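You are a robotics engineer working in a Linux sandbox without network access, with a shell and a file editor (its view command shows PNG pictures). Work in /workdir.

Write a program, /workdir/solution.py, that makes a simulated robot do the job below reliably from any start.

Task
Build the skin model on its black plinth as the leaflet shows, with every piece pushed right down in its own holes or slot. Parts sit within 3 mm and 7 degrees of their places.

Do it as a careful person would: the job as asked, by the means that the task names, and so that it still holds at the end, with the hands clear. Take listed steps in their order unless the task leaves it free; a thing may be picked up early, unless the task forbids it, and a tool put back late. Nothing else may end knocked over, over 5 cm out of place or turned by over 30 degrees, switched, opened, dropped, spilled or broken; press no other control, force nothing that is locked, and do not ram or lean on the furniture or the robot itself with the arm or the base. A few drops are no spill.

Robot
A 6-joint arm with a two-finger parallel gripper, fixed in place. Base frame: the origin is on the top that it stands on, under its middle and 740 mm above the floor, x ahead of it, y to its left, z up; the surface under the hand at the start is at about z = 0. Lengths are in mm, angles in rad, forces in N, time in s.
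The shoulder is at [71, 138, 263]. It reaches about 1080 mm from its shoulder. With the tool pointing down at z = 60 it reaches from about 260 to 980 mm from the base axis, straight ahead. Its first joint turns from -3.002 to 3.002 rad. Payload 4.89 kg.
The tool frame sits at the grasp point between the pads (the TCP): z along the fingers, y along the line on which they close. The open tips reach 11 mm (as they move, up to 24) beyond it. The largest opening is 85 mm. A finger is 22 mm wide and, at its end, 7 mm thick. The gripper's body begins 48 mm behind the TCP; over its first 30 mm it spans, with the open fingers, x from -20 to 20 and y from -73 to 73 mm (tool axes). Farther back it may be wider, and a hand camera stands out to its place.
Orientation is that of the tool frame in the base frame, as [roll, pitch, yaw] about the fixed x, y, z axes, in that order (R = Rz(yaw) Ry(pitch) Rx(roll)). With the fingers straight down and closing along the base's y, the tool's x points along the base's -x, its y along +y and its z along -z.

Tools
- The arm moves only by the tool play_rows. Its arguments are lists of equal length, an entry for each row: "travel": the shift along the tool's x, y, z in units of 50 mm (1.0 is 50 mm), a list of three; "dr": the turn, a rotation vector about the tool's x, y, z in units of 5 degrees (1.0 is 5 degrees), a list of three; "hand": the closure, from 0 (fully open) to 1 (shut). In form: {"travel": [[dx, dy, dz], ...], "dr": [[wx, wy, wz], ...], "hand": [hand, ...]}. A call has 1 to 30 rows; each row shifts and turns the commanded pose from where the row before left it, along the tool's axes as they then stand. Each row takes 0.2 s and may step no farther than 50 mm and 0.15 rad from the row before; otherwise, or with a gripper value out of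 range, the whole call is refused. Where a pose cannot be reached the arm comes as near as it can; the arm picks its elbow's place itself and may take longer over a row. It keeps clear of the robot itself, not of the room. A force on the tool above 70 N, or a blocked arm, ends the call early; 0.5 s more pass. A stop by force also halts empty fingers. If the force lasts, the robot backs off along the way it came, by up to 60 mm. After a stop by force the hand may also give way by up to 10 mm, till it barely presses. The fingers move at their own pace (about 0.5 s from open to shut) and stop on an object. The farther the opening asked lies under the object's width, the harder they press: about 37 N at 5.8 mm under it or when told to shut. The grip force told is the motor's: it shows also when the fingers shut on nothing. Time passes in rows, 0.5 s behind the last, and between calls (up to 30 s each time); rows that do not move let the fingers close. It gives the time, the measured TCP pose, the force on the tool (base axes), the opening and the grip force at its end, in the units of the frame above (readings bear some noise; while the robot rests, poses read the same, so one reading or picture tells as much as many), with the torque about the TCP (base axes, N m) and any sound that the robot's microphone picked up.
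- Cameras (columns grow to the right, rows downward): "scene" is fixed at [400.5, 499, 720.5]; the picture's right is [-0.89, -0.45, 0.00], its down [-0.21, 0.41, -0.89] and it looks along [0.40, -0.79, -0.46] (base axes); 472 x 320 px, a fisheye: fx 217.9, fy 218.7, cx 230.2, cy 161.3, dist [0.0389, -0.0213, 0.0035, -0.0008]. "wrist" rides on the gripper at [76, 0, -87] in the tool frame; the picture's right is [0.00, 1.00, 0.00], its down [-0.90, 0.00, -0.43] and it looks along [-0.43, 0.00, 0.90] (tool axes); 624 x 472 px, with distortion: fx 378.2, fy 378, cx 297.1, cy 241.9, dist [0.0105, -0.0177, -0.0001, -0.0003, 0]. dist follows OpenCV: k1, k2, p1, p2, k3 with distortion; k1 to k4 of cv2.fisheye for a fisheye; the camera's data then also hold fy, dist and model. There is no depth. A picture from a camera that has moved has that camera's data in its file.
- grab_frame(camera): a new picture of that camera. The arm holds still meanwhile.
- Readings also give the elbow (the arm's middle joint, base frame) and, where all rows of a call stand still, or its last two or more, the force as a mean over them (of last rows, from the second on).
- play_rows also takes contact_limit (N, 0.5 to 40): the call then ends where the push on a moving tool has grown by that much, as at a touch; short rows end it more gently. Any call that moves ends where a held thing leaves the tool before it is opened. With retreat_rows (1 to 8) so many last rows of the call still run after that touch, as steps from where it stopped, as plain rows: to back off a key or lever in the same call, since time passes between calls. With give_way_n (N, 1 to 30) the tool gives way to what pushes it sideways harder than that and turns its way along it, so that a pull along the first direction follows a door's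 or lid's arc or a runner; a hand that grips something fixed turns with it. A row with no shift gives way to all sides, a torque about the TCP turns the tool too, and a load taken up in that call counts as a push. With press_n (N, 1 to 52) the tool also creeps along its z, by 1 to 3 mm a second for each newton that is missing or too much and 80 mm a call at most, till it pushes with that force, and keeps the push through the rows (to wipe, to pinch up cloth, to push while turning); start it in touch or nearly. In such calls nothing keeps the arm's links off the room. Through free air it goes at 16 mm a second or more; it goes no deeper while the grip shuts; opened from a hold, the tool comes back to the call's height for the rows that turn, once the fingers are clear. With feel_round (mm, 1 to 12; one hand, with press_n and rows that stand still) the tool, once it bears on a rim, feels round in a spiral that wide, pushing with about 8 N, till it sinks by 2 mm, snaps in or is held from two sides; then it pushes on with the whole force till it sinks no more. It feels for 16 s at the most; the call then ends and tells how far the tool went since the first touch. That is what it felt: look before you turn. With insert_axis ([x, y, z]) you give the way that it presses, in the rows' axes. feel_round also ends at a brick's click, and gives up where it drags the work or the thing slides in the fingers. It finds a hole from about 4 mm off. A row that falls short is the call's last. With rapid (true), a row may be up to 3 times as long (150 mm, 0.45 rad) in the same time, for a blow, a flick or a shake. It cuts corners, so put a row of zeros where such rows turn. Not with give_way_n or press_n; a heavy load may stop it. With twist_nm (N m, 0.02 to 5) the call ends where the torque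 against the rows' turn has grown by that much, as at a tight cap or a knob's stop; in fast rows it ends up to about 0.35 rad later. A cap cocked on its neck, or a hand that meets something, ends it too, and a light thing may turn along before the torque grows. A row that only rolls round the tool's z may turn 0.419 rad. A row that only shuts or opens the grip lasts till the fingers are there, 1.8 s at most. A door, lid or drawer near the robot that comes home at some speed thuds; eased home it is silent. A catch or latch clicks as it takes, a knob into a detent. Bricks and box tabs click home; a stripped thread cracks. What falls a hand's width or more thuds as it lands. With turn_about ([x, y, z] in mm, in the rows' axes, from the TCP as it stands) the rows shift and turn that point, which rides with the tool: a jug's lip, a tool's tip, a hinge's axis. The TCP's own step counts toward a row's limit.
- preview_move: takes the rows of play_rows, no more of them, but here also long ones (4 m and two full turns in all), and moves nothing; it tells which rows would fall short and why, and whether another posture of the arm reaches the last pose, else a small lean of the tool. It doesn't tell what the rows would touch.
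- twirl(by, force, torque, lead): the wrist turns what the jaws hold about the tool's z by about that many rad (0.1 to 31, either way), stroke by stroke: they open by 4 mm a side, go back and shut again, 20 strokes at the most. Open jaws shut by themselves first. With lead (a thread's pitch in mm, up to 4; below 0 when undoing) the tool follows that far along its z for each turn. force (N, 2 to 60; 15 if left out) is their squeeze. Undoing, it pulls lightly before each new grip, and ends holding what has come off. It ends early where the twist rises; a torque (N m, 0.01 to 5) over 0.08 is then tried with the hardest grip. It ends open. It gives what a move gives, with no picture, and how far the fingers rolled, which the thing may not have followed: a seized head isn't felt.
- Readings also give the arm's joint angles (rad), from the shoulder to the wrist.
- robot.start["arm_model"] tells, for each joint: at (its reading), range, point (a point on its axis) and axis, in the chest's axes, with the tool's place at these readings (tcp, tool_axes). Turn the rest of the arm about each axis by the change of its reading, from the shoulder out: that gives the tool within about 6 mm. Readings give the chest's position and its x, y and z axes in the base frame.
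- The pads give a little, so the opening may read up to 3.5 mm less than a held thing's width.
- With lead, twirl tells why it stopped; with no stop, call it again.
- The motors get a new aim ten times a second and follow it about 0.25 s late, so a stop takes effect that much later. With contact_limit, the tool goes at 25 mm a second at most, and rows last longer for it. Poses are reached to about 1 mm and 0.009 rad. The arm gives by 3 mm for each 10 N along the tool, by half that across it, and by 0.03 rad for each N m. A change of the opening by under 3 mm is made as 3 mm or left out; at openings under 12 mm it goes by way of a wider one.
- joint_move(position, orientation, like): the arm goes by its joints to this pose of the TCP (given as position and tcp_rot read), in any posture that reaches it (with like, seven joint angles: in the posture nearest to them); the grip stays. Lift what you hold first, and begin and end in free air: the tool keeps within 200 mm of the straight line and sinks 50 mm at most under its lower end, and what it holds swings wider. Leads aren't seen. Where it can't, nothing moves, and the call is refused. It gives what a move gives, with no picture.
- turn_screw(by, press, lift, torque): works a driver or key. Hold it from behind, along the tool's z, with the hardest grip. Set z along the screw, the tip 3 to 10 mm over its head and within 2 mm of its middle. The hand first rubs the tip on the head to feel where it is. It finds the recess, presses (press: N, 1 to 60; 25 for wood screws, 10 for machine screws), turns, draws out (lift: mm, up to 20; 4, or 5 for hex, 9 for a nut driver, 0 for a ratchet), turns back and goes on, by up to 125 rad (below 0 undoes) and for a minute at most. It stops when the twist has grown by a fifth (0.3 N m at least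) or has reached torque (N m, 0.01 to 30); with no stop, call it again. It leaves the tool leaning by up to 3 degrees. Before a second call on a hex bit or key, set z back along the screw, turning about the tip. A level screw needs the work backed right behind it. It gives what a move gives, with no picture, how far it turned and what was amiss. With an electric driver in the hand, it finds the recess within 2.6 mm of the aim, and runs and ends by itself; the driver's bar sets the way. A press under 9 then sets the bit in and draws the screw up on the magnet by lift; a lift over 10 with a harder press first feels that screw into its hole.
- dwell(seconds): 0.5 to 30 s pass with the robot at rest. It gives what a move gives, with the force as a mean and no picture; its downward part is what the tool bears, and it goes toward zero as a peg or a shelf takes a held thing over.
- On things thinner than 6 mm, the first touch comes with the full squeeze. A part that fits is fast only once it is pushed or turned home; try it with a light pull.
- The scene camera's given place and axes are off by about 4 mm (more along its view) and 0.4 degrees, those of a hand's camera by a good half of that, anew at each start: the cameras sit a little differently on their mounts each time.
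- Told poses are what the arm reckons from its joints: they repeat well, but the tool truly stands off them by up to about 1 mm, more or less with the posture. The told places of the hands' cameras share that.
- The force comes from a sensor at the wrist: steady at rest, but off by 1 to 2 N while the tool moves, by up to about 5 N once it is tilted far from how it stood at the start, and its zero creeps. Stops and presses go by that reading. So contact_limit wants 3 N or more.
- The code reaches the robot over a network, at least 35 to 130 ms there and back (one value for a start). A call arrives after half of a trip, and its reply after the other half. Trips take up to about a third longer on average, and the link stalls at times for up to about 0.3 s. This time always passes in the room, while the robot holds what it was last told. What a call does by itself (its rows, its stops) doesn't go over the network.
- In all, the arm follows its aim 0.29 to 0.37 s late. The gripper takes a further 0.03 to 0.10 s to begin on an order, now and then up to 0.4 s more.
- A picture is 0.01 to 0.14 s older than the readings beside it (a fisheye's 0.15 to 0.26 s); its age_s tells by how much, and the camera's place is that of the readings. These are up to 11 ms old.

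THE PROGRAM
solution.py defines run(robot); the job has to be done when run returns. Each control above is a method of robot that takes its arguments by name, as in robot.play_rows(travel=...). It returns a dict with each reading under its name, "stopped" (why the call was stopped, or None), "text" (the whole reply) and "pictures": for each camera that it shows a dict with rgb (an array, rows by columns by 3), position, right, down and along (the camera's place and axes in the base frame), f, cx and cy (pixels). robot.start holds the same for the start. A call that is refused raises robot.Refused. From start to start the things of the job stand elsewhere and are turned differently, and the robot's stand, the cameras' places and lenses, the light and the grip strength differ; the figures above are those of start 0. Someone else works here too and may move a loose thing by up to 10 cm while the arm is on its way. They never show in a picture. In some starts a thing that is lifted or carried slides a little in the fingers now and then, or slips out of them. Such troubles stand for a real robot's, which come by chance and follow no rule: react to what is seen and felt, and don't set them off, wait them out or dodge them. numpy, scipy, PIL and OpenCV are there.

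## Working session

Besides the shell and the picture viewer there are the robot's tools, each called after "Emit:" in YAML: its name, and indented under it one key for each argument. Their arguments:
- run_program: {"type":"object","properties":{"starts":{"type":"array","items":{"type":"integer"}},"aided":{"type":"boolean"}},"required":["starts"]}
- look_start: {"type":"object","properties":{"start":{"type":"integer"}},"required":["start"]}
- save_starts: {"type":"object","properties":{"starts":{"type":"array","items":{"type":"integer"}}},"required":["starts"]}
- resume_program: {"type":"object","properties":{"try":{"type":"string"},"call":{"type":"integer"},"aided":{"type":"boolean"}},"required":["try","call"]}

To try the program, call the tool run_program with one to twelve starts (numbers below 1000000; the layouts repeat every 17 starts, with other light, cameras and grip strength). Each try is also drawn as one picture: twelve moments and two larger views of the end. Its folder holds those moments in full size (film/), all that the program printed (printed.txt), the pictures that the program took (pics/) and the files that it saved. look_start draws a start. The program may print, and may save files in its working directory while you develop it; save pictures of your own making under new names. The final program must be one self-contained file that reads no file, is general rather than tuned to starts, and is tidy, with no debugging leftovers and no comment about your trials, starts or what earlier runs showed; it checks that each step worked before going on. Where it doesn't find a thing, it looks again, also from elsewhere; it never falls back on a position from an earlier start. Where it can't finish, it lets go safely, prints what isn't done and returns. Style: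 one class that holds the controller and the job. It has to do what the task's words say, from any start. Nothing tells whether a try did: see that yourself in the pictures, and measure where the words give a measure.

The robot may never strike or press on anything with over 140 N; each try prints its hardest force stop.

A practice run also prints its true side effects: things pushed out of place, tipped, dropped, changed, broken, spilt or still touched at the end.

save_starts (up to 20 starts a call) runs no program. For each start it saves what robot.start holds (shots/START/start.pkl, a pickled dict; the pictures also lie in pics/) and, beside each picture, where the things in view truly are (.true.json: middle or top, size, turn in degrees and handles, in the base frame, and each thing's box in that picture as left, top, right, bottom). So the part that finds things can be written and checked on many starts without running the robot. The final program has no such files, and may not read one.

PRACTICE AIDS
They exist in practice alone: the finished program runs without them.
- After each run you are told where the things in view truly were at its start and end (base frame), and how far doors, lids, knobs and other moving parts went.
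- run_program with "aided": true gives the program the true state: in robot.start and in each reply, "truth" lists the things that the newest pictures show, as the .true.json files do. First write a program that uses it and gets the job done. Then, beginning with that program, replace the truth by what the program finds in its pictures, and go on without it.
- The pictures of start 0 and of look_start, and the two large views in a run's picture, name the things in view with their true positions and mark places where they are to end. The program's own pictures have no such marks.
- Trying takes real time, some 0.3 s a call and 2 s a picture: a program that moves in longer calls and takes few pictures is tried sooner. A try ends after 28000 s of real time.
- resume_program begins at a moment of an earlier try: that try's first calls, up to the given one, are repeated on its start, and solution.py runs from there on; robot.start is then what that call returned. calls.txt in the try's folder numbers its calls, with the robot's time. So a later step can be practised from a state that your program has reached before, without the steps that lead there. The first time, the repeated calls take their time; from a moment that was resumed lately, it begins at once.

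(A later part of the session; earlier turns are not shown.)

```bash
cd /workdir && cat src/e_planning.py
```

```text
# ---------------------------------------------------------------- planning
# A room holds the solids to keep clear of, the span that the base may turn in, the fingers' gap,
# and the points of the load in the tool frame.

TABLE = box(0, 0, -100, 0, 4000, 4000)
STAND = [box(0, -40, 66, 102, 310, 350), rod(0, 0, 0, 66, 125)]
COLUMN = rod(ROOT[0], ROOT[1], 100, 340, 80)
NO_LOAD = np.zeros((0, 3))
PLAY = 6.0
TRAVEL_HEIGHT = 150.0


def grasps_of(form):
    """Tool poses in a thing's own frame, with the width that each grips and its cost."""
    tools, widths, costs = [], [], []
    for style in form.grips:
        centres, radii = hand_spheres(style.width + 1)
        for (x, z), tilt, depth, shift in style.ways:
            axes = turn(Y, tilt) @ DOWN
            tip = np.array([x, 0, z]) + axes @ (shift, 0, depth)
            local = (style.contact - tip) @ axes
            touched = local[(np.abs(local[:, 0]) <= 10) & (local[:, 2] <= -1.2) & (local[:, 2] >= -34)]
            firmness = np.sqrt(touched.var(0).sum()) if len(touched) > 3 else 0.0
            tool = style.frame @ pose(tip - tip_reach(style.width) * axes[:, 2], axes)
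            if firmness > 1.1 and clearance(carry(tool, centres), radii, form.solids, 1.0).min() > 0:
                tools.append(tool)
                widths.append(style.width)
                costs.append(style.cost + 6 / firmness + (touched[:, 0].mean() / 8) ** 2
                             + (7 / touched[:, 2].min()) ** 2)
    return Record(tools=np.array(tools), widths=np.array(widths, float), costs=np.array(costs))


def shun(grasps, number):
    """Makes a grasp that has failed, and those like it, dearer."""
    unlike = (grasps.tools - grasps.tools[number])[:, :3] / (0.4, 0.4, 0.4, 5)
    grasps.costs += 2 * np.exp(-np.sum(unlike ** 2, (1, 2)))


def base_span(points, base):
    """The span round a base angle in which the shoulder's housing keeps clear of some points."""
    angles = np.arange(JOINT_LOW[0], JOINT_HIGH[0], 0.02)
    local = (points - ROOT) @ Rotation.from_rotvec(angles[:, None] * Z).as_matrix()
    blocked = angles[clearance(local, 0, [SHOULDER]).min(1) < 7]
    free = np.setdiff1d(angles, blocked)
    inside = free[np.abs(free - base).argmin()]
    low, high = blocked[blocked < inside].max(initial=-np.pi), blocked[blocked > inside].min(initial=np.pi)
    return min(low, base - 0.01), max(high, base + 0.01)


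def margins(tools, room):
    """Free distance round the finger tips, the rest of the hand with its load, and the arm's links."""
    joints, reached = joints_for(tools)
    reached &= (joints[:, 0] > room.span[0]) & (joints[:, 0] < room.span[1])
    result = np.full((3, len(tools)), -np.inf)
    if reached.any():
        centres, radii = hand_spheres(room.gap)
        tips = centres[:, 2] > -22
        body, sizes = np.vstack([centres[~tips], room.load]), np.r_[radii[~tips], np.zeros(len(room.load))]
        tools, solids = tools[reached], room.solids + [COLUMN]
        result[:, reached] = [clearance(carry(tools, centres[tips]), radii[tips], solids, 16.0).min(-1),
                              clearance(carry(tools, body), sizes, solids, 20.0).min(-1),
                              clearance(*arm_at(joints[reached])[1:], room.solids, 30.0).min(-1)]
    return result


def shortfall(margin, least, wanted):
    """A cost that is zero where there is the wanted margin, one at the least, and infinite below."""
    return np.where(margin < least, np.inf, (np.maximum(wanted - margin, 0) / (wanted - least)) ** 2)


def lean_cost(tools):
    lean = angle_between(tools[..., :3, 2], -Z)
    return np.where(lean > 72, np.inf, (lean / 40) ** 2)


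def strain(tools, room):
    """How awkward each tool pose is; infinite where it is out of reach or something is in the way."""
    joints = joints_for(tools)[0]
    tips, body, links = margins(tools, room)
    spare = np.minimum(spare_travel(joints), 3 * np.minimum(joints[:, 0] - room.span[0], room.span[1] - joints[:, 0]))
    return (4 * shortfall(tips, 0.2, 3.5) + 4 * shortfall(body, 2, 14) + 4 * shortfall(links, 6, 30)
            + 2 * shortfall(spare, 0.04, 0.4))


def end_costs(tools, rises, room):
    """Cost of each tool pose as one end of a transfer, which the hand reaches and leaves vertically."""
    cost = lean_cost(tools) + (angle_between(tools[:, :3, :3] @ unit(CAMERA_PLACE - 30 * Z), Z) / 75) ** 4
    worst = np.zeros(len(tools))
    for rise in rises:
        left = np.isfinite(cost + worst)
        worst[left] = np.maximum(worst[left], strain(moved(tools[left], rise * Z), room))
    return cost + worst


def plan_transfer(form, grasps, source, target, room, limit=np.inf):
    """The best grasp, as a tool pose in the thing's frame for each end, to take it from source to target."""
    spins = np.array([flat(0, 0, 0, 360 * k / form.symmetry) for k in range(form.symmetry)])
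    spun = spins @ grasps.tools[:, None]
    ends = [(source @ spun, (0, 20, 60)), (target @ spun, (0, form.entry / 2, form.entry + 25))]
    bound = grasps.costs + sum(lean_cost(tools).min(1) for tools, _ in ends)
    best, batch = None, max(10, 240 // form.symmetry)
    for width in np.unique(grasps.widths):
        opened = changed(room, gap=width + PLAY)
        order = [k for k in np.argsort(bound) if grasps.widths[k] == width]
        for first in range(0, len(order), batch):
            chosen, costs = np.array(order[first:first + batch]), []
            chosen = chosen[bound[chosen] < limit - 0.3]
            for tools, rises in ends:
                costs.append(end_costs(tools[chosen].reshape(-1, 4, 4), rises, opened).reshape(-1, form.symmetry))
                possible = np.isfinite(costs[-1]).any(1)
                chosen, costs = chosen[possible], [cost[possible] for cost in costs]
            totals = grasps.costs[chosen] + costs[0].min(1) + costs[1].min(1)
            if totals.min(initial=np.inf) < limit:
                k, limit = totals.argmin(), totals.min()
                best = Record(cost=limit, width=width, number=chosen[k], pick=spun[chosen[k], costs[0][k].argmin()],
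                              place=spun[chosen[k], costs[1][k].argmin()])
    return best


def plan_delivery(form, grasps, source, target, room, limit=np.inf):
    """A transfer that ends at the target or, where the fingers would be in the way, a short drop above it."""
    for drop in (0, 3, 6):
        plan = plan_transfer(form, grasps, source, moved(target, drop * Z), room, limit - drop)
        if plan:
            return changed(plan, cost=plan.cost + drop, drop=drop)
    return None


def leaning_axes(leans, turns):
    """Tool axes that point down or lean from that by some angles, each at some turns round the vertical."""
    tilts = [np.eye(3)] + [turn(turn(Z, yaw) @ X, lean) for lean in leans for yaw in range(0, 360, 45)]
    return np.array([tilt @ turn(Z, 360 * k / turns) @ DOWN for tilt in tilts for k in range(turns)])


def plan_drag(points, room):
    """The tool pose with the shut tips on top of a thing's points, and the shift that takes it into the open."""
    floor, ceiling = points[:, 2].min(), points[:, 2].max()
    walls = [solid for solid in room.solids if corners(solid)[:, 2].max() > floor + 4]
    lengths = np.arange(0, 51, 5)
    shifts = np.array([[turn(Z, yaw) @ X * length for length in lengths] for yaw in range(0, 360, 15)])
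    gaps = clearance(points + shifts[:, :, None], 0, walls, 18.0).min(-1)
    passable = np.minimum.accumulate(gaps, 1) > min(gaps[0, 0], 0) - 1
    gains = np.where(passable & (lengths >= 15), gaps - lengths / 10, -np.inf)
    shift = shifts[np.unravel_index(gains.argmax(), gains.shape)]
    axes = leaning_axes((15, 30), 12)
    tools = np.tile(np.eye(4), (len(axes), 1, 1))
    tools[:, :3, :3] = axes
    tools[:, :3, 3] = points[points[:, 2] > ceiling - 5].mean(0) - tip_reach(0) * axes[:, :, 2]
    tools[:, 2, 3] += ceiling - carry(tools, hand_spheres(0)[0])[..., 2].min(1) + 1
    shut = changed(room, gap=0)
    costs = end_costs(tools, (0, 30), shut) + end_costs(moved(tools, shift), (0, 30), shut)
    return (tools[costs.argmin()], shift) if np.isfinite(costs.min() - gains.max()) else (None, None)


def lowest_point(tool, room):
    centres, radii = hand_spheres(room.gap)
    return min(np.min(carry(tool, centres)[:, 2] - radii), carry(tool, room.load)[:, 2].min(initial=np.inf))


def path_margin(path, room):
    """The least free distance along a path of tool poses."""
    tools = np.array(path)
    if np.abs(np.diff(joints_for(tools)[0], axis=0)).max(initial=0) > 0.5:
        return -np.inf
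    return margins(tools, room).min()


def way_up(start, height, room):
    """Poses from start up to where the hand and its load are above a height, and by how much the way is too tight."""
    rise = height - lowest_point(start, room)
    if rise <= 0:
        return [start], 0.0
    wanted = min(path_margin([start], room) - 1, 8.0)
    pulls = [pull * unit((ROOT - start[:3, 3]) * (1, 1, 0)) for pull in (0, 30, 70, 130, -50)]
    steps = [0 * X] + [turn(Z, yaw) @ X * size for size in (45, 100) for yaw in range(0, 360, 45)]
    best, most = [start], -np.inf
    for step, pull in product(steps, pulls):
        corners_passed = [start, moved(start, step), moved(start, step + pull + rise * Z)]
        margin = path_margin([start] + paced(corners_passed, 15), room)
        if margin > most + 0.5:
            best, most = corners_passed, margin
        if margin >= wanted:
            break
    return best, max(wanted - most, 0.0) if most > min(wanted, 1.5) - 1 else np.inf


def plan_route(start, goal, room):
    """Legs, each a list of poses, that lead up from start, across by the joints and down to goal."""
    best, least = None, np.inf
    for height in TRAVEL_HEIGHT + np.array([0, 50, 120, 220]):
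        (up, tight_up), (down, tight_down) = way_up(start, height, room), way_up(goal, height, room)
        first, last = joints_for(np.array([up[-1], down[-1]]))[0]
        for bow in (0, 0.25, 0.5):
            count = int(np.max(np.abs(last - first) / (0.025, 0.025, 0.03, 0.045, 0.045, 0.065)) + 80 * bow) + 2
            stretch = bow * np.sin(np.linspace(0, np.pi, count))[:, None] * (0, 1, -1, 0, 0, 0)
            across = list(arm_at(np.linspace(first, last, count) + stretch)[0])
            margin = path_margin(across, room)
            if np.isfinite(margin):
                break
        sag = height - 30 - min(lowest_point(tool, room) for tool in across[::5])
        tight = tight_up + tight_down + max(15 - margin, 0) + max(sag, 0) / 20
        if margin > 2 and tight < least:
            best, least = [[tool] for tool in up[1:]] + [across] + [[tool] for tool in down[-2::-1]], tight
        if least == 0:
            break
    return best


def plan_views(points, distance, slant, current, earlier, blockers, room):
    """Tool poses, best first, from which the wrist camera sees the points, unlike the earlier tool poses."""
    target = points.mean(0)
    axes = np.tile(leaning_axes((18, 36), 15), (4, 1, 1))
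    ranges = np.repeat([1.0, 1.25, 1.6, 2.0], len(axes) // 4)
    sights = axes @ unit(np.array([-0.25, 0, 1]))
    eyes = target - sights * distance * ranges[:, None]
    tools = np.tile(np.eye(4), (len(axes), 1, 1))
    tools[:, :3, :3], tools[:, :3, 3] = axes, eyes - axes @ CAMERA_PLACE
    joints, usable = joints_for(tools)
    usable &= (tools[:, 2, 3] > 135) & (joints[:, 0] > room.span[0]) & (joints[:, 0] < room.span[1])
    tools, joints, sights, eyes, ranges = (a[usable] for a in (tools, joints, sights, eyes, ranges))
    cost = 4 * (ranges - 1) + ((angle_between(sights, -Z) - slant) / 20) ** 2
    cost += np.abs(joints - joints_for(current[None])[0]) @ (0.4, 0.4, 0.4, 0.4, 0.4, 0.25)
    for tool in earlier:
        cost += 4 * np.exp(-(angle_between(sights, target - carry(tool, CAMERA_PLACE)) / 32) ** 2)
        cost += np.exp(-(angle_between(tools[:, :3, 0], tool[:3, 0]) / 45) ** 2)
    cost += 8 * (1 - in_sight(eyes[:, None], points[None, ::len(points) // 12 + 1], blockers).mean(1))
    order = np.argsort(cost)[:200]
    cost = cost[order] + 2 * strain(tools[order], room)
    return [tools[order[k]] for k in np.argsort(cost)[:6] if np.isfinite(cost[k])]
```

```bash
cd /workdir && sed -n 1,380p src/f_job.py
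```

```text
# ---------------------------------------------------------------- the job

FIXTURES = ["parts tray", "plinth", "layer tray", "leaflet"]
LAYERS = ["fat layer", "dermis layer", "epidermis layer"]
SMALL = [name for name in SEATS if name not in LAYERS]
DENSITY = 7.5e-6  # weight of a piece, in N per cubic mm of its bounding box


class SkinModelBuilder:
    """Drives the arm, keeps track of where everything is, and builds the model.

    A step that does not work out raises RuntimeError; the piece is then looked for and tried again.
    """

    def __init__(self, robot):
        self.robot = robot
        self.shapes = catalogue()
        self.grasps = {name: grasps_of(form) for name, form in self.shapes.items() if form.grips}
        self.poses, self.since, self.lost, self.built = {}, {}, {}, []
        self.views, self.mount = [], np.eye(4)
        self.held, self.closure, self.leaflet_home = None, 0.0, None
        self.read(robot.start)
        self.aim = self.last_stop = self.tool

    # ------------------------------------------------------------ what is where

    def solids(self, *without):
        return [solid for name, frame in self.poses.items() if name not in without
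                for solid in solids_at(self.shapes[name], frame)]

    def span(self, leaflet):
        """The base angles that keep the shoulder off the leaflet, were it at this pose."""
        edge = skin(self.shapes["leaflet"].solids[0], 10.0)
        edge = edge[edge[:, 2] > ROOT[2] - 75]
        return base_span(carry(leaflet, edge), joints_for(self.tool[None])[0][0, 0])

    def room(self, *without):
        guarded = "leaflet" in self.poses
        load = carry(self.held.pose, self.shapes[self.held.name].points) if self.held else NO_LOAD
        return Record(solids=[TABLE] + STAND + self.solids(*without), gap=round(self.gap), load=load,
                      span=self.span(self.poses["leaflet"]) if guarded else (-np.pi, np.pi))

    def seat(self, name):
        carrier, place = SEATS[name]
        return self.poses[carrier] @ pose(place)

    def middle(self, name):
        return carry(self.poses[name], self.shapes[name].middle)

    def set_pose(self, name, frame):
        """Notes a thing's pose; the plinth and what is built on it move as one."""
        model = ["plinth"] + self.built
        if self.built and name in model and name not in SMALL:
            change = frame @ inverse(self.poses[name])
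            self.poses.update({piece: change @ self.poses[piece] for piece in model})
        self.poses[name] = frame

    # ------------------------------------------------------------ moving

    def read(self, reply):
        self.tool = pose(reply["position"], Rotation.from_euler("xyz", reply["tcp_rot"]).as_matrix())
        self.gap = float(reply["finger_gap"])
        self.force = np.array(reply["contact_force"], float)
        self.pull = -reply.get("mean force", self.force)[2]

    def play(self, poses, **options):
        """Sends poses as rows. Gives whether they all ran."""
        for first in range(0, len(poses), 30):
            chunk = poses[first:first + 30]
            rows = [inverse(a) @ b for a, b in zip([self.aim] + chunk, chunk)]
            reply = self.robot.play_rows(travel=[(row[:3, 3] / 50).tolist() for row in rows],
                                         dr=[np.degrees(twist(np.eye(4), row) / 5).tolist() for row in rows],
                                         hand=[self.closure] * len(rows), **options)
            self.read(reply)
            astray = np.linalg.norm(chunk[-1][:3, 3] - self.tool[:3, 3]) > 8
            ran = not (reply["stopped"] or astray or np.linalg.norm(twist(self.tool, chunk[-1])) > 0.06)
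            self.aim = chunk[-1] if ran else self.tool
            if self.held and self.closure == 1 and self.gap < 0.4 * self.held.gap:
                self.note_drop()
            if not ran:
                return False
        return True

    def note_drop(self):
        name, self.held = self.held.name, None
        self.lost[name] = self.tool[:3, 3] * (1, 1, 0)
        raise RuntimeError(f"the {name} slipped out of the fingers")

    def move(self, legs, step=46.0, **options):
        """Follows legs of poses, with a short halt after each. Gives whether the arm got there."""
        poses = [self.aim]
        for leg in legs:
            steps = paced(poses[-1:] + leg, step)
            poses += steps + steps[-1:]
        ran = self.play(poses[1:], **options)
        if np.linalg.norm(self.aim[:3, 3] - self.tool[:3, 3]) > 1.8:
            self.aim = self.tool
        return ran

    def reach(self, goals):
        """Goes to the first of some poses that has a free way. Gives whether the arm got there."""
        room = self.room()
        if np.isinf(path_margin([self.aim], room)):
            self.move([[self.last_stop]], 7.0, contact_limit=10)
        legs = next(filter(None, (plan_route(self.aim, goal, room) for goal in goals)), None)
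        if legs is None or not self.move(legs):
            return False
        self.last_stop = legs[-1][-1]
        return True

    def travel(self, goal):
        if not self.reach([goal]):
            raise RuntimeError("the arm's way is not free")

    def settle(self, goal):
        """Goes straight to a nearby pose and trims off what the arm misses it by."""
        self.move([[goal]], 12.0)
        for _ in range(3):
            shift, rotation = goal[:3, 3] - self.tool[:3, 3], twist(self.tool, goal)
            if np.linalg.norm(shift[:2]) < 0.55 and np.linalg.norm(rotation) < 0.009:
                break
            self.play([stepped(self.aim, 0.6 * shift, 0.6 * rotation, self.aim[:3, 3])] * 2)

    def rise(self, height):
        self.move([[moved(self.aim, height * Z)]], 14.0)

    def lower(self, height, limit=5.0):
        """Goes down to a height of the tool, or till something is touched. Gives the height left."""
        depth = max(self.tool[2, 3] - height, 0.5)
        self.play(paced([self.aim, moved(self.aim, -depth * Z)], 4.0), contact_limit=limit)
        return self.tool[2, 3] - height

    def press(self, force, shift=0 * X, **options):
        """Pushes straight down with a force, perhaps going sideways meanwhile, then eases off."""
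        down = self.aim[:3, :3].T @ -Z
        rows = [self.aim] * 5 + paced([self.aim, moved(self.aim, shift)], 3.0)
        self.play(rows, press_n=force, insert_axis=down.tolist(), **options)
        self.aim = self.tool
        self.play([moved(self.aim, max(self.force[2], 0) / 2.6 * Z)] * 2)
        self.aim = self.tool

    def weigh(self):
        """The downward pull on the tool at rest."""
        self.play([self.aim] * 5)
        return self.pull

    def set_gap(self, gap):
        self.closure = float(np.clip(1 - gap / OPEN, 0, 1))
        self.play([self.aim] * 2)

    # ------------------------------------------------------------ looking

    def snap(self):
        view = make_view(self.robot.grab_frame(camera="wrist")["pictures"]["wrist"], self.tool, self.gap, self.mount)
        if self.held:
            view.load = solids_at(self.shapes[self.held.name], self.tool @ self.held.pose)
        for old in self.views[:-8]:
            old.maps.clear()
        view.number = len(self.views)
        self.views.append(view)
        return view

    def look(self, points, distance, slant, count, without=()):
        """Takes pictures of some points from different sides."""
        views = []
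        for _ in range(count):
            earlier = [view.tool for view in views]
            if self.reach(plan_views(points, distance, slant, self.aim, earlier, self.solids(*without), self.room())):
                views.append(self.snap())
        return views

    def best_views(self, name, count):
        """The nearest pictures that show a thing where it lies now."""
        middle = self.middle(name)
        views = [view for view in self.views[self.since[name]:]
                 if np.all(np.abs(project(view, middle) - view.centre) < 0.9 * view.centre)]
        return sorted(views, key=lambda view: np.linalg.norm(view.camera[:3, 3] - middle))[:count]

    def blockers(self, name, frame):
        """The solids that may hide a thing at this pose."""
        if name != "plinth" or not self.built:
            return self.solids(name)
        change = frame @ inverse(self.poses[name])
        riding = [solid for piece in self.built for solid in solids_at(self.shapes[piece], change @ self.poses[piece])]
        return self.solids(name, *self.built) + riding

    def refit(self, name, frame, views, slack=2.0, reaches=(6, 4, 3, 2, 2)):
        """Fits a thing near a pose; slack is how far off that pose may be."""
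        form, expected = self.shapes[name], frame
        if form.small:
            spread = (slack, slack, slack, 3 * slack, 3 * slack, 0.1 if form.symmetry > 2 else 3 * slack)
        elif name in LAYERS and name not in self.built:
            spread = (slack, slack, slack, slack / 2, slack / 2, slack / 2)
        else:
            spread = (slack, slack, 0.4, 0.05, 0.05, slack / 3)
            expected = flat(*frame[:2, 3], self.seat(name)[2, 3] if name in LAYERS else 0.0, heading(frame))
        return fit(form, frame, views, self.blockers(name, frame), spread, reaches, frame[:3, :3], expected)

    def at_rest(self, name, result, views):
        """The same fit with the piece standing or lying squarely, where the pictures bear that out."""
        form, frame = self.shapes[name], result.pose
        axis = frame[:3, 2 if form.small else np.abs(frame[2, :3]).argmax()]
        excess = min((angle_between(axis, Z) - rest for rest in RESTS.get(form.kind, ())), key=abs, default=90)
        if abs(excess) > (12 if form.small else 2):
            return result
        frame = stepped(frame, 0, unit(np.cross(axis, Z)) * np.radians(excess), carry(frame, form.middle))
        yaw = 0.1 if form.symmetry > 2 and abs(frame[2, 2]) > 0.9 else 3.0
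        square = fit(form, frame, views, self.blockers(name, frame), (2, 2, 2, 0.03, 0.03, yaw), (4, 3, 2, 2))
        return square if square.match > result.match - 0.035 else result

    def oddness(self, name, frame):
        """By how much a piece at this pose would sink into things, float over them or be off balance."""
        form = self.shapes[name]
        points = carry(frame, form.points)
        gaps = clearance(points, 0, [TABLE] + self.solids(name))
        if frame[2, 2] > 0.97 and points[:, 2].min() > 0:
            gaps = np.where(form.points[:, 2] <= form.entry, np.maximum(gaps, 0), gaps)
        support = cv2.convexHull(points[gaps < max(gaps.min(), 0) + 3, :2].astype(np.float32))
        overhang = -cv2.pointPolygonTest(support, carry(frame, form.middle)[:2].tolist(), True)
        return max(abs(gaps.min()) - 2, 0) + np.clip(overhang - 3, 0, 4) / 2

    def starts(self, name, views, centre, radius):
        """Rough poses at which a thing might be."""
        form, strayed = self.shapes[name], name in self.since
        others = [other for other in self.poses if other in SEATS and other != name and form.grips
                  and (self.shapes[other].small or self.shapes[other].colour == form.colour)]
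        covers = [carry(self.poses[other], self.shapes[other].points) for other in others if form.small]
        if "leaflet" in self.poses and name != "leaflet":
            covers.append(carry(self.poses["leaflet"], self.shapes["leaflet"].outlines[0].points))
        floors = range(4, 112 if strayed else 40, 8) if name in SEATS else (0,)
        places = spot(form, views, centre, radius, covers, floors, 2 if form.small else 7)
        places = [place for score, place in places if score > max(0.12, 0.6 * places[0][0])]
        if name in LAYERS and strayed:
            return [place @ pose((form.size[2] - np.abs(axes[2, 1:]) @ form.size[1:] / 2) * Z - axes @ form.middle, axes)
                    for place in places[:3] for axes in resting_axes(form)]
        if not form.small:
            return [place @ flat(0, 0, 0, yaw) for place in places for yaw in (0, 180)]
        middles = [blob_middle(form, views, place[:3, 3], covers) for place in places]
        frames = [pose(middle - axes @ form.middle, axes) for middle in middles for axes in resting_axes(form)]
        if form.kind in ("hair", "tab"):
            frames += [self.poses["parts tray"] @ pose(p) for p in (HAIR_RACK if form.kind == "hair" else TAB_RACK)]
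        return frames

    def worth(self, name, result):
        """How believable a fit is; not at all where another piece is known to be."""
        middle = carry(result.pose, self.shapes[name].middle)
        if any(np.linalg.norm(self.middle(other) - middle) < 7 for other in self.poses if other != name):
            return 0.0
        oddness = self.oddness(name, result.pose) if name in SMALL else 0.0
        return result.match * result.seen / (result.seen + 20) - 0.03 * oddness

    def search(self, name, views, centre, radius):
        """Seeks a thing in the pictures, and notes its pose if it is found."""
        worth, strayed = partial(self.worth, name), name in SEATS and name in self.since
        rough = [self.refit(name, frame, views, 8.0, (11, 7, 4)) for frame in self.starts(name, views, centre, radius)]
        fine = [self.refit(name, result.pose, views, 5.0) for result in sorted(rough, key=worth)[-6:]]
        best = max((self.at_rest(name, result, views) for result in fine), key=worth, default=None)
        if best is not None and name in LAYERS and strayed:
            middle = pose(self.shapes[name].middle)
            turned = [best.pose @ middle @ pose(axes=turn(axis, 180)) @ inverse(middle) for axis in (X, Y, Z)]
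            best = max([best] + [self.refit(name, frame, views) for frame in turned],
                       key=lambda result: evidence(result) + 8 * result.pose[2, 2])
        least = 0.25 if name == "parts tray" else 0.48 if strayed or name in FIXTURES else 0.36
        if best is None or worth(best) < least:
            return False
        self.set_pose(name, best.pose)
        self.since[name] = views[0].number
        self.lost.pop(name, None)
        return True

    def confirm(self, name, fresh, slack=2.0):
        """Refines a thing's pose with new pictures. Gives whether they show it there."""
        frame = self.poses[name]
        rolls = (0, 40, -40, 81, -81) if self.shapes[name].kind == "vessel" and len(fresh) > 1 else (0,)
        starts = [stepped(frame, 0, np.radians(roll) * frame[:3, 1], carry(frame, TUBE)) for roll in rolls]
        if name not in SMALL:
            starts.append(self.refit(name, frame, fresh, 5.0, (14, 9, 6)).pose)
        fits = [self.refit(name, start, fresh, slack) for start in starts]
        best = int(np.argmax([evidence(result) - 8 * bool(number) for number, result in enumerate(fits)]))
        result, views = fits[best], fresh
        if result.seen < 10 or result.match < (0.55 if name in SEATS else 0.45):
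            return False
        if name != "plinth" and name not in self.built:
            both = fresh + [view for view in self.best_views(name, 4) if view.number < fresh[0].number][:3]
            joint = self.refit(name, starts[best], both, slack)
            if np.dot(joint.matches[:len(fresh)], joint.counts[:len(fresh)]) > 0.8 * result.match * result.seen:
                result, views = joint, both
            else:
                self.since[name] = fresh[0].number
        self.set_pose(name, self.at_rest(name, result, views).pose)
        return True

    def height_over_seat(self, name, views):
        """How far the pictures show a piece proud of its seat; infinite if it does not stand in line with its holes."""
        form, seat, blockers = self.shapes[name], self.seat(name), self.solids(name)
        offset = self.middle(name) - carry(seat, form.middle)
        if np.linalg.norm(offset[:2]) > 20:
            return np.inf
        spread = (2, 2, 4, 0.5, 0.5, 0.1 if form.symmetry > 2 else 1.5)
        upright = max((fit(form, moved(seat, shift), views, blockers, spread) for shift in (0 * Z, offset)),
                      key=evidence)
        free = self.refit(name, self.poses[name], views)
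        miss = (upright.pose - seat)[:3, 3]
        if upright.match < 0.55 or evidence(upright) < 0.6 * evidence(free) or np.hypot(*miss[:2]) > 6 or miss[2] < -5:
            return np.inf
        self.poses[name] = upright.pose
        return miss[2]

    def find(self, name):
        """Seeks a thing anew: first round its last place, then farther and farther over the table."""
        known = name if name in self.poses else "parts tray" if name in SMALL else "layer tray"
        centre = self.lost.get(name, self.middle(known) * (1, 1, 0))
        if not self.held:
            self.set_gap(OPEN)
        ring = [centre + turn(Z, yaw) @ X * 280 for yaw in range(0, 360, 60)]
        for spot_at in [centre, centre] + ring + [self.middle(other) * (1, 1, 0) for other in FIXTURES[:3]]:
            views = self.look((spot_at + 20 * Z)[None], 380, 22, 3, [name])
            if views and self.search(name, views, spot_at, 220):
                return
        raise LookupError(f"the {name} is nowhere to be seen")

    def locate(self, name, count=2):
        """Makes sure of a thing's pose from close by. Gives the pictures."""
        form = self.shapes[name]
        for _ in range(4):
            if name in self.poses and name not in self.lost:
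                points = carry(self.poses[name], np.vstack([part.points for part in form.outlines]))
                views = self.look(points, 200 + 0.4 * form.size.max(), 38 if form.small else 25, count, [name])
                if views and self.confirm(name, views, 2.0 if name in SEATS else 4.0):
                    return views
            self.find(name)
            if name == "epidermis layer":
                self.read_print(name)
        raise RuntimeError(f"the {name} cannot be made out")

    def read_print(self, name):
        """Tells from its printed sides which way up the epidermis is, as its holes look alike from both faces."""
        form, views = self.shapes[name], []
        for _ in range(3):
            views += self.look(carry(self.poses[name], form.points), 230, 55, 2, [name])
            balance = scallop_balance(self.poses[name], views, self.solids(name)) if self.confirm(name, views) else 0.0
            if balance < -1:
                self.poses[name] = self.poses[name] @ pose(2 * form.middle, turn(Y, 180))
            if abs(balance) > 1:
                return

    def survey(self):
        """Finds the large things from high up; at first the arm's base rests, as the leaflet may be in its way."""
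        base = np.degrees(joints_for(self.tool[None])[0][0, 0])
        self.rise(max(420 - self.tool[2, 3], 1))
        for swing in (0, 35, -35):
            facing = turn(Z, base + swing)
            for yaw, lean in ((130, 15), (70, 10), (35, 30), (0, 0), (-35, 30), (-70, 10), (-120, 15)):
                axes = facing @ turn(Z, yaw) @ turn(Y, -lean) @ DOWN
                if self.reach([pose(ROOT + facing @ (370, SIDE, 537) + HAND * axes[:, 2], axes)]):
                    self.snap()
            for name in FIXTURES:
                if name not in self.poses and self.search(name, self.views, 350 * X, 900):
                    self.calibrate(list(self.poses))
            if len(self.poses) == len(FIXTURES):
                return
        raise RuntimeError("the plinth, the trays and the leaflet are not all in sight")

    def calibrate(self, names):
        """Learns how the camera sits on the hand from pictures of the same things from several sides."""
        trust = 1 / np.r_[[2.5] * 3, [0.005] * 3]
        for reach in (8, 6, 4, 3, 2, 2, 2):
            blocks = [np.c_[np.diag(trust), np.zeros((6, 6 * len(names)))]]
            values = [-trust * np.r_[self.mount[:3, 3], twist(np.eye(4), self.mount)]]
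            for number, name in enumerate(names):
                form, frame = self.shapes[name], self.poses[name]
                rows, wanted = prior_equations(form, frame, level(frame), (9, 9, 3, 0.1, 0.1, 5), np.eye(3))
                equations = [(rows, np.zeros((6, 6)), wanted)]
                equations += [edge_equations(view, form, frame, self.solids(name), reach)[:3] for view in self.views]
                for by_shape, by_camera, wanted in equations:
                    blocks.append(np.c_[by_camera, np.kron(np.eye(len(names))[number], by_shape)])
                    values.append(wanted)
            steps = np.linalg.lstsq(np.vstack(blocks), np.concatenate(values), rcond=None)[0].reshape(-1, 6)
            self.mount = self.mount @ stepped(np.eye(4), steps[0, :3], steps[0, 3:], np.zeros(3))
            for name, step in zip(names, steps[1:]):
```

```bash
cd /workdir && sed -n 381,720p src/f_job.py
```

```text
                self.poses[name] = stepped(self.poses[name], step[:3], step[3:], self.middle(name))
            for view in self.views:
                view.camera = view.told @ self.mount
        for view in self.views:
            view.maps.clear()
        for name in filter(self.poses.__contains__, FIXTURES):
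            self.poses[name] = self.refit(name, self.poses[name], self.best_views(name, 5), 4.0).pose

    def study_tray(self, tray, names, distance, count):
        """Takes a closer look at a tray, and seeks the named things in and round it."""
        views = self.look(carry(self.poses[tray], border(25, 180, 180)), distance, 25, count, [tray])
        for name in names if views else []:
            self.search(name, views, self.middle(tray), 40 if name == tray else 300)

    def study_neighbours(self, name):
        """Looks again at the loose pieces round one, as they may have been moved."""
        centre = self.middle(name)
        views = self.look(centre[None], 260, 30, 3, [name])
        for other in (LAYERS if name in LAYERS else SMALL) if views else ():
            if other not in self.built and not (other in self.poses and self.confirm(other, views)):
                self.search(other, views, centre, self.shapes[other].size.max() + 40)

    # ------------------------------------------------------------ handling

    def widest_gap(self, tool, width, room):
        """The widest opening round a thing from which the fingers can close without meeting its neighbours."""
        gap = width + PLAY
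        for wider in width + np.array([9, 12, 16]):
            if margins(tool[None], changed(room, gap=wider, load=NO_LOAD)).min() < 2.5:
                break
            gap = wider
        return gap

    def grasp(self, name, plan):
        """Closes the fingers on a thing with the planned grasp."""
        tool = self.poses[name] @ plan.pick
        self.set_gap(self.widest_gap(tool, plan.width, self.room(name)))
        self.travel(moved(tool, 45 * Z))
        planned, seen = tool, self.confirm(name, [self.snap()])
        tool = self.poses[name] @ plan.pick
        if not seen or np.linalg.norm((tool - planned)[:3, 3]) > 4 or np.linalg.norm(twist(tool, planned)) > 0.14:
            raise RuntimeError(f"the {name} does not lie as it seemed to")
        self.settle(moved(tool, 30 * Z))
        opening, pull = self.gap, self.weigh() + DENSITY * self.shapes[name].size.prod()
        blocked = self.lower(tool[2, 3]) > (4 if name in LAYERS else 2)
        if not blocked:
            self.set_gap(0)
        if blocked or not 0.75 * plan.width - 2 < self.gap < plan.width + 1.5:
            self.set_gap(opening)
            self.rise(45)
            shun(self.grasps[name], plan.number)
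            self.study_neighbours(name)
            raise RuntimeError(f"the fingers missed the {name}")
        source = self.poses.pop(name)
        miss = inverse(self.tool) @ source @ plan.pick
        miss = pose(miss[:3, 3] * (1, 0, 1), turn(Y, np.degrees(twist(np.eye(4), miss)[1])))
        self.held = Record(name=name, pose=miss @ inverse(plan.pick), spin=plan.place @ inverse(plan.pick),
                           gap=self.gap, width=plan.width, pull=pull)

    def lift(self):
        """Raises the held piece till it is free of what it stood on or in. If that hangs on, it is rocked loose."""
        name, start, room, heights = self.held.name, self.aim, self.room(), np.arange(12, 93, 4)
        gaps = [clearance(carry(moved(start, height * Z), room.load), 0, room.solids, 10.0).min() for height in heights]
        for angle in (0, 7, -7, 14, -14):
            rocked = stepped(start, 0, np.radians(angle) * start[:3, 1], (start @ self.held.pose)[:3, 3])
            if angle:
                self.move([[rocked]], 7.0, contact_limit=10)
            for height in (7, heights[np.argmax(gaps)]):
                self.move([[moved(rocked, height * Z)]], 12.0)
                if self.weigh() > self.held.pull + 2:
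                    break
            else:
                return
            self.move([[start]], 7.0)
        self.release()
        raise RuntimeError(f"the {name} is caught on something")

    def tool_for(self, frame):
        """The tool pose that has the held piece at this pose."""
        return frame @ self.held.spin @ inverse(self.held.pose)

    def check_hold(self, view, doubt):
        """Sees whether the piece has sunk or swivelled between the pads; in doubt, weaker signs of that will do."""
        form, frame, across = self.shapes[self.held.name], view.tool @ self.held.pose, view.tool[:3, 1]
        points = carry(self.held.pose, form.points)
        pinched = (np.abs(points[:, 0]) < 14) & (points[:, 2] < tip_reach(self.gap))
        gripped = changed(form, middle=form.points[pinched].mean(0)) if pinched.any() else form
        up = unit(Z - across * across[2])
        view.load, axes = [], np.c_[np.cross(across, up), across, up]
        kept = fit(gripped, frame, [view], [], (0.5, 0.3, 0.5, 0.2, 0.4, 0.2), (5, 3, 2, 2), axes)
        slips = list(product((0, 5), (0, 40, -40, 80, -80) if form.kind == "vessel" else (0,)))
        starts = [stepped(frame, -sink * up, np.radians(roll) * across, carry(frame, gripped.middle))
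                  for sink, roll in slips]
        fits = [fit(gripped, start, [view], [], (0.6, 0.3, 5, 0.2, 5, 0.2), (16, 10, 6, 4, 3, 2, 2), axes)
                for start in starts]
        slid = fits[np.argmax([evidence(result) - 8 * bool(roll) for result, (_, roll) in zip(fits, slips)])]
        gain = (evidence(slid) - evidence(kept)) / (max(slid.seen, kept.seen) + 12)
        if gain > (0.13 if doubt else 0.24) and slid.match > (0.75 if form.small else 0.65):
            self.held.pose = inverse(view.tool) @ slid.pose
        view.load = solids_at(form, view.tool @ self.held.pose)

    def release(self):
        name, frame = self.held.name, self.tool @ self.held.pose
        self.set_gap(self.widest_gap(self.tool, self.held.width, self.room()))
        self.held, self.poses[name], self.since[name] = None, frame, len(self.views)
        self.rise(45)

    def set_down(self, frame):
        """Lays the held piece down at a pose."""
        self.travel(moved(self.tool_for(frame), 25 * Z))
        self.check_hold(self.snap(), False)
        self.settle(moved(self.tool_for(frame), 10 * Z))
        self.lower(self.tool_for(frame)[2, 3] - 3, 3.5)
        self.release()

    def stow(self):
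        """Lays the held piece in the layer tray, in whichever way its grasp allows."""
        room = changed(self.room(), gap=self.held.width + PLAY, load=NO_LOAD)
        places = [moved(place, drop * Z) for drop in (0, 6) for place in self.resting_places(self.held.name, 0)]
        costs = [end_costs(self.tool_for(place)[None], (0, 30), room)[0] for place in places]
        if not np.isfinite(min(costs, default=np.inf)):
            raise RuntimeError(f"there is no place to lay the {self.held.name}")
        self.set_down(places[np.argmin(costs)])

    def line_up(self, doubt):
        """Hovers over the held piece's seat and sees where both are now. Gives the tool's pose at the seat."""
        name = self.held.name
        for again in (False, True):
            self.travel(moved(self.tool_for(self.seat(name)), (self.shapes[name].entry + 14) * Z))
            view = self.snap()
            self.check_hold(view, doubt)
            if self.confirm(SEATS[name][0], [view]) or again:
                return self.tool_for(self.seat(name))
            self.locate("plinth")

    def insert(self, drop):
        """Brings the held piece into its holes, pushes it down to within a drop of its seat and lets go."""
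        name = self.held.name
        entry = self.shapes[name].entry - drop
        for count in range(3):
            goal = moved(self.line_up(count > 0), drop * Z)
            self.settle(moved(goal, (entry + 5) * Z))
            self.held.pull = self.weigh()
            touched = self.lower(goal[2, 3] - 2, 14.0 if name in LAYERS else 6.0) - 2
            if touched > 4:
                self.press(12, feel_round=4)
            miss = (self.tool - goal)[:3, 3]
            if miss[2] < max(entry / 2, touched - 0.6 * entry) and np.hypot(*miss[:2]) < 7:
                self.press(8 if drop else 20)
                self.release()
                if name in LAYERS:
                    dragged = level(self.poses[name] @ pose(-np.array(SEATS[name][1])))
                    self.set_pose("plinth", moved(dragged, (self.poses["plinth"] - dragged)[2, 3] * Z))
                return
            self.lift()
        raise RuntimeError(f"the {name} does not go into its place")

    def drag(self, name):
        """Pulls a piece that the fingers cannot get round into the open, with the shut tips on its top."""
        tool, shift = plan_drag(carry(self.poses[name], self.shapes[name].points), self.room(name))
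        if tool is None:
            raise RuntimeError(f"the {name} cannot be reached where it lies")
        self.set_gap(0)
        self.travel(moved(tool, 20 * Z))
        self.lower(tool[2, 3] - 8, 3.5)
        self.press(6, shift)
        self.poses[name], self.since[name] = moved(self.poses[name], shift), len(self.views)
        self.rise(40)
        self.set_gap(OPEN)

    def resting_places(self, name, *more_tilts):
        """Roomy poses in the layer tray, one for each way round, in which a piece may be laid down."""
        form, tray = self.shapes[name], self.poses["layer tray"]
        others = self.solids(name, "layer tray") + solids_at(self.shapes["layer tray"], tray)[1:]
        places = []
        for tilt, yaw in product(sorted({*RESTS[form.kind], *more_tilts} - {180}), range(0, 360, 45)):
            axes = turn(Z, yaw) @ turn(Y if form.kind in ("vessel", "layer") else X, tilt)
            foot = -axes @ form.middle * (1, 1, 0) + (4 - (form.points @ axes.T)[:, 2].min()) * Z
            frames = tray @ np.array([pose(foot + point, axes) for point in patch(0, 0, 0, 120, 160, 5, 3)])
            gaps = clearance(carry(frames, form.points), 0, others, 80.0).min(1)
            if gaps.max() > 5:
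                places.append(frames[gaps.argmax()])
        return places

    def plan_move(self, name):
        """A grasp that takes a piece to its seat or else to the resting place, also given, that helps the most."""
        plan = partial(plan_delivery, self.shapes[name], self.grasps[name], room=self.room(name))
        best, rest, least = plan(self.poses[name], self.seat(name)), None, np.inf
        for place in [] if best else self.resting_places(name):
            first = plan(self.poses[name], place, limit=least - 3)
            if first:
                second = plan(place, self.seat(name), limit=least - first.cost)
                cost = first.cost + (second.cost if second else 50)
                if cost < least:
                    best, rest, least = first, place, cost
        return best, rest

    def push_leaflet(self, target):
        """Takes the leaflet by its top edge and slides it along the table toward a target."""
        source = self.poses["leaflet"]
        plan = plan_transfer(self.shapes["leaflet"], self.grasps["leaflet"], source, target, self.room("leaflet"))
        if plan is None:
            raise RuntimeError("the leaflet cannot be grasped")
        shun(self.grasps["leaflet"], plan.number)
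        tool = source @ plan.pick
        self.set_gap(40)
        self.travel(tool @ pose(-50 * Z))
        if self.move([[tool]], 5.0, contact_limit=5):
            self.set_gap(0)
            self.move([[moved(self.aim, (target - source)[:3, 3] * (1, 1, 0))]], 5.0, contact_limit=8)
            self.set_gap(40)
            self.poses["leaflet"], self.since["leaflet"] = self.tool @ inverse(plan.pick), len(self.views)
        self.move([[self.aim @ pose(-50 * Z)]], 15.0)

    def slide_leaflet(self, target):
        """Moves the leaflet till it is seen at a target. Gives whether it is."""
        for _ in range(5):
            self.attempt(self.locate, "leaflet")
            if np.linalg.norm((target - self.poses["leaflet"])[:2, 3]) < 8:
                return True
            self.attempt(self.push_leaflet, target)
        return False

    def leaflet_aside(self):
        """Where the leaflet should stand to let the shoulder pass, or None if it does so already."""
        frame, form = self.poses["leaflet"], self.shapes["leaflet"]
        if self.span(frame) == (-np.pi, np.pi):
            return None
        others = STAND + self.solids("leaflet")
        wanted = min(clearance(carry(frame, form.points), 0, others).min() - 1, 15)
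        for size, yaw in product(range(10, 170, 10), (0, 180, 15, 165, -15, -165, 30, 150)):
            shift = frame[:3, :3] @ turn(Z, yaw) @ X
            way = np.array([moved(frame, shift * part) for part in np.linspace(0, size + 8, 8)])
            if (self.span(moved(frame, shift * size)) == (-np.pi, np.pi)
                    and clearance(carry(way, form.points), 0, others).min() > wanted):
                return way[-1]
        return None

    # ------------------------------------------------------------ building

    def attempt(self, step, *arguments):
        """Does a step. Gives whether it went through; a piece still in the hand afterwards is laid aside."""
        try:
            step(*arguments)
            return True
        except (RuntimeError, self.robot.Refused) as trouble:
            print(f"Trouble: {trouble}.")
        if self.held and step != self.stow:
            self.attempt(self.stow)
        return False

    def advance(self, name):
        """Looks at a piece. Notes it as built if it is in its seat, and otherwise brings it nearer to that."""
        views = self.locate(name)
        near = np.linalg.norm((self.poses[name] - self.seat(name))[:3, 3]) < 25
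        if near and not self.confirm(SEATS[name][0], views):
            self.locate("plinth")
        height = self.height_over_seat(name, views)
        if height < 2.5:
            self.built.append(name)
            return
        plan, rest = self.plan_move(name)
        if plan is None:
            self.drag(name)
            return
        self.grasp(name, plan)
        if height < self.shapes[name].entry - 4:
            self.press(40)
            self.release()
            return
        self.lift()
        if rest is None:
            self.insert(plan.drop)
        else:
            self.set_down(moved(rest, plan.drop * Z))

    def assemble(self):
        """Puts in what is missing, in the leaflet's order."""
        for name in SEATS:
            for _ in range(10):
                if name not in self.built and not self.held:
                    self.attempt(self.advance, name)
            if name not in self.built:
                raise RuntimeError(f"the {name} could not be put in")

    def inspect(self):
        """Looks the model over; a small piece that is not seen in its seat no longer counts as built."""
        points = carry(self.poses["plinth"], patch(0, 0, 70, 240, 90, 2, 4))
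        views = self.look(points, 300, 35, 3, ["plinth"] + self.built)
        if not (views and self.confirm("plinth", views, 4.0)):
            views = self.locate("plinth", 3)
        self.built = [name for name in self.built if name in LAYERS or self.height_over_seat(name, views) < 2.5]

    def work(self):
        self.survey()
        self.locate("leaflet")
        aside = self.leaflet_aside()
        if aside is not None:
            self.leaflet_home = self.poses["leaflet"]
            self.slide_leaflet(aside)
        self.study_tray("layer tray", LAYERS + ["layer tray"], 300, 6)
        self.calibrate(["plinth"] + [name for name in LAYERS if name in self.poses])
        self.study_tray("parts tray", ["parts tray"] + SMALL[::-1], 400, 4)
        for name in SEATS:
            if name not in self.poses:
                self.find(name)
        self.locate("plinth")
        self.assemble()
        self.inspect()
        self.assemble()

    def let_go(self):
        if self.held:
            self.lower(0.0, 3.5)
            self.release()

    def return_leaflet(self):
        if self.leaflet_home is not None and not self.slide_leaflet(self.leaflet_home):
            print("Not done: the leaflet is not back in its place.")

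    def park(self):
        self.set_gap(OPEN)
        if "plinth" in self.poses:
            self.look(self.middle("plinth")[None], 400, 25, 1, ["plinth"] + self.built)

    def build(self):
        """Does the whole job, leaves the table in order and tells what is not done."""
        for step in (self.work, self.let_go, self.return_leaflet, self.park):
            try:
                self.attempt(step)
            except LookupError as trouble:
                print(f"Giving up: {trouble}.")
        missing = [name for name in SEATS if name not in self.built]
        print(f"Not done: {', '.join(missing)}." if missing else "The skin model is built.")


def run(robot):
    SkinModelBuilder(robot).build()
```

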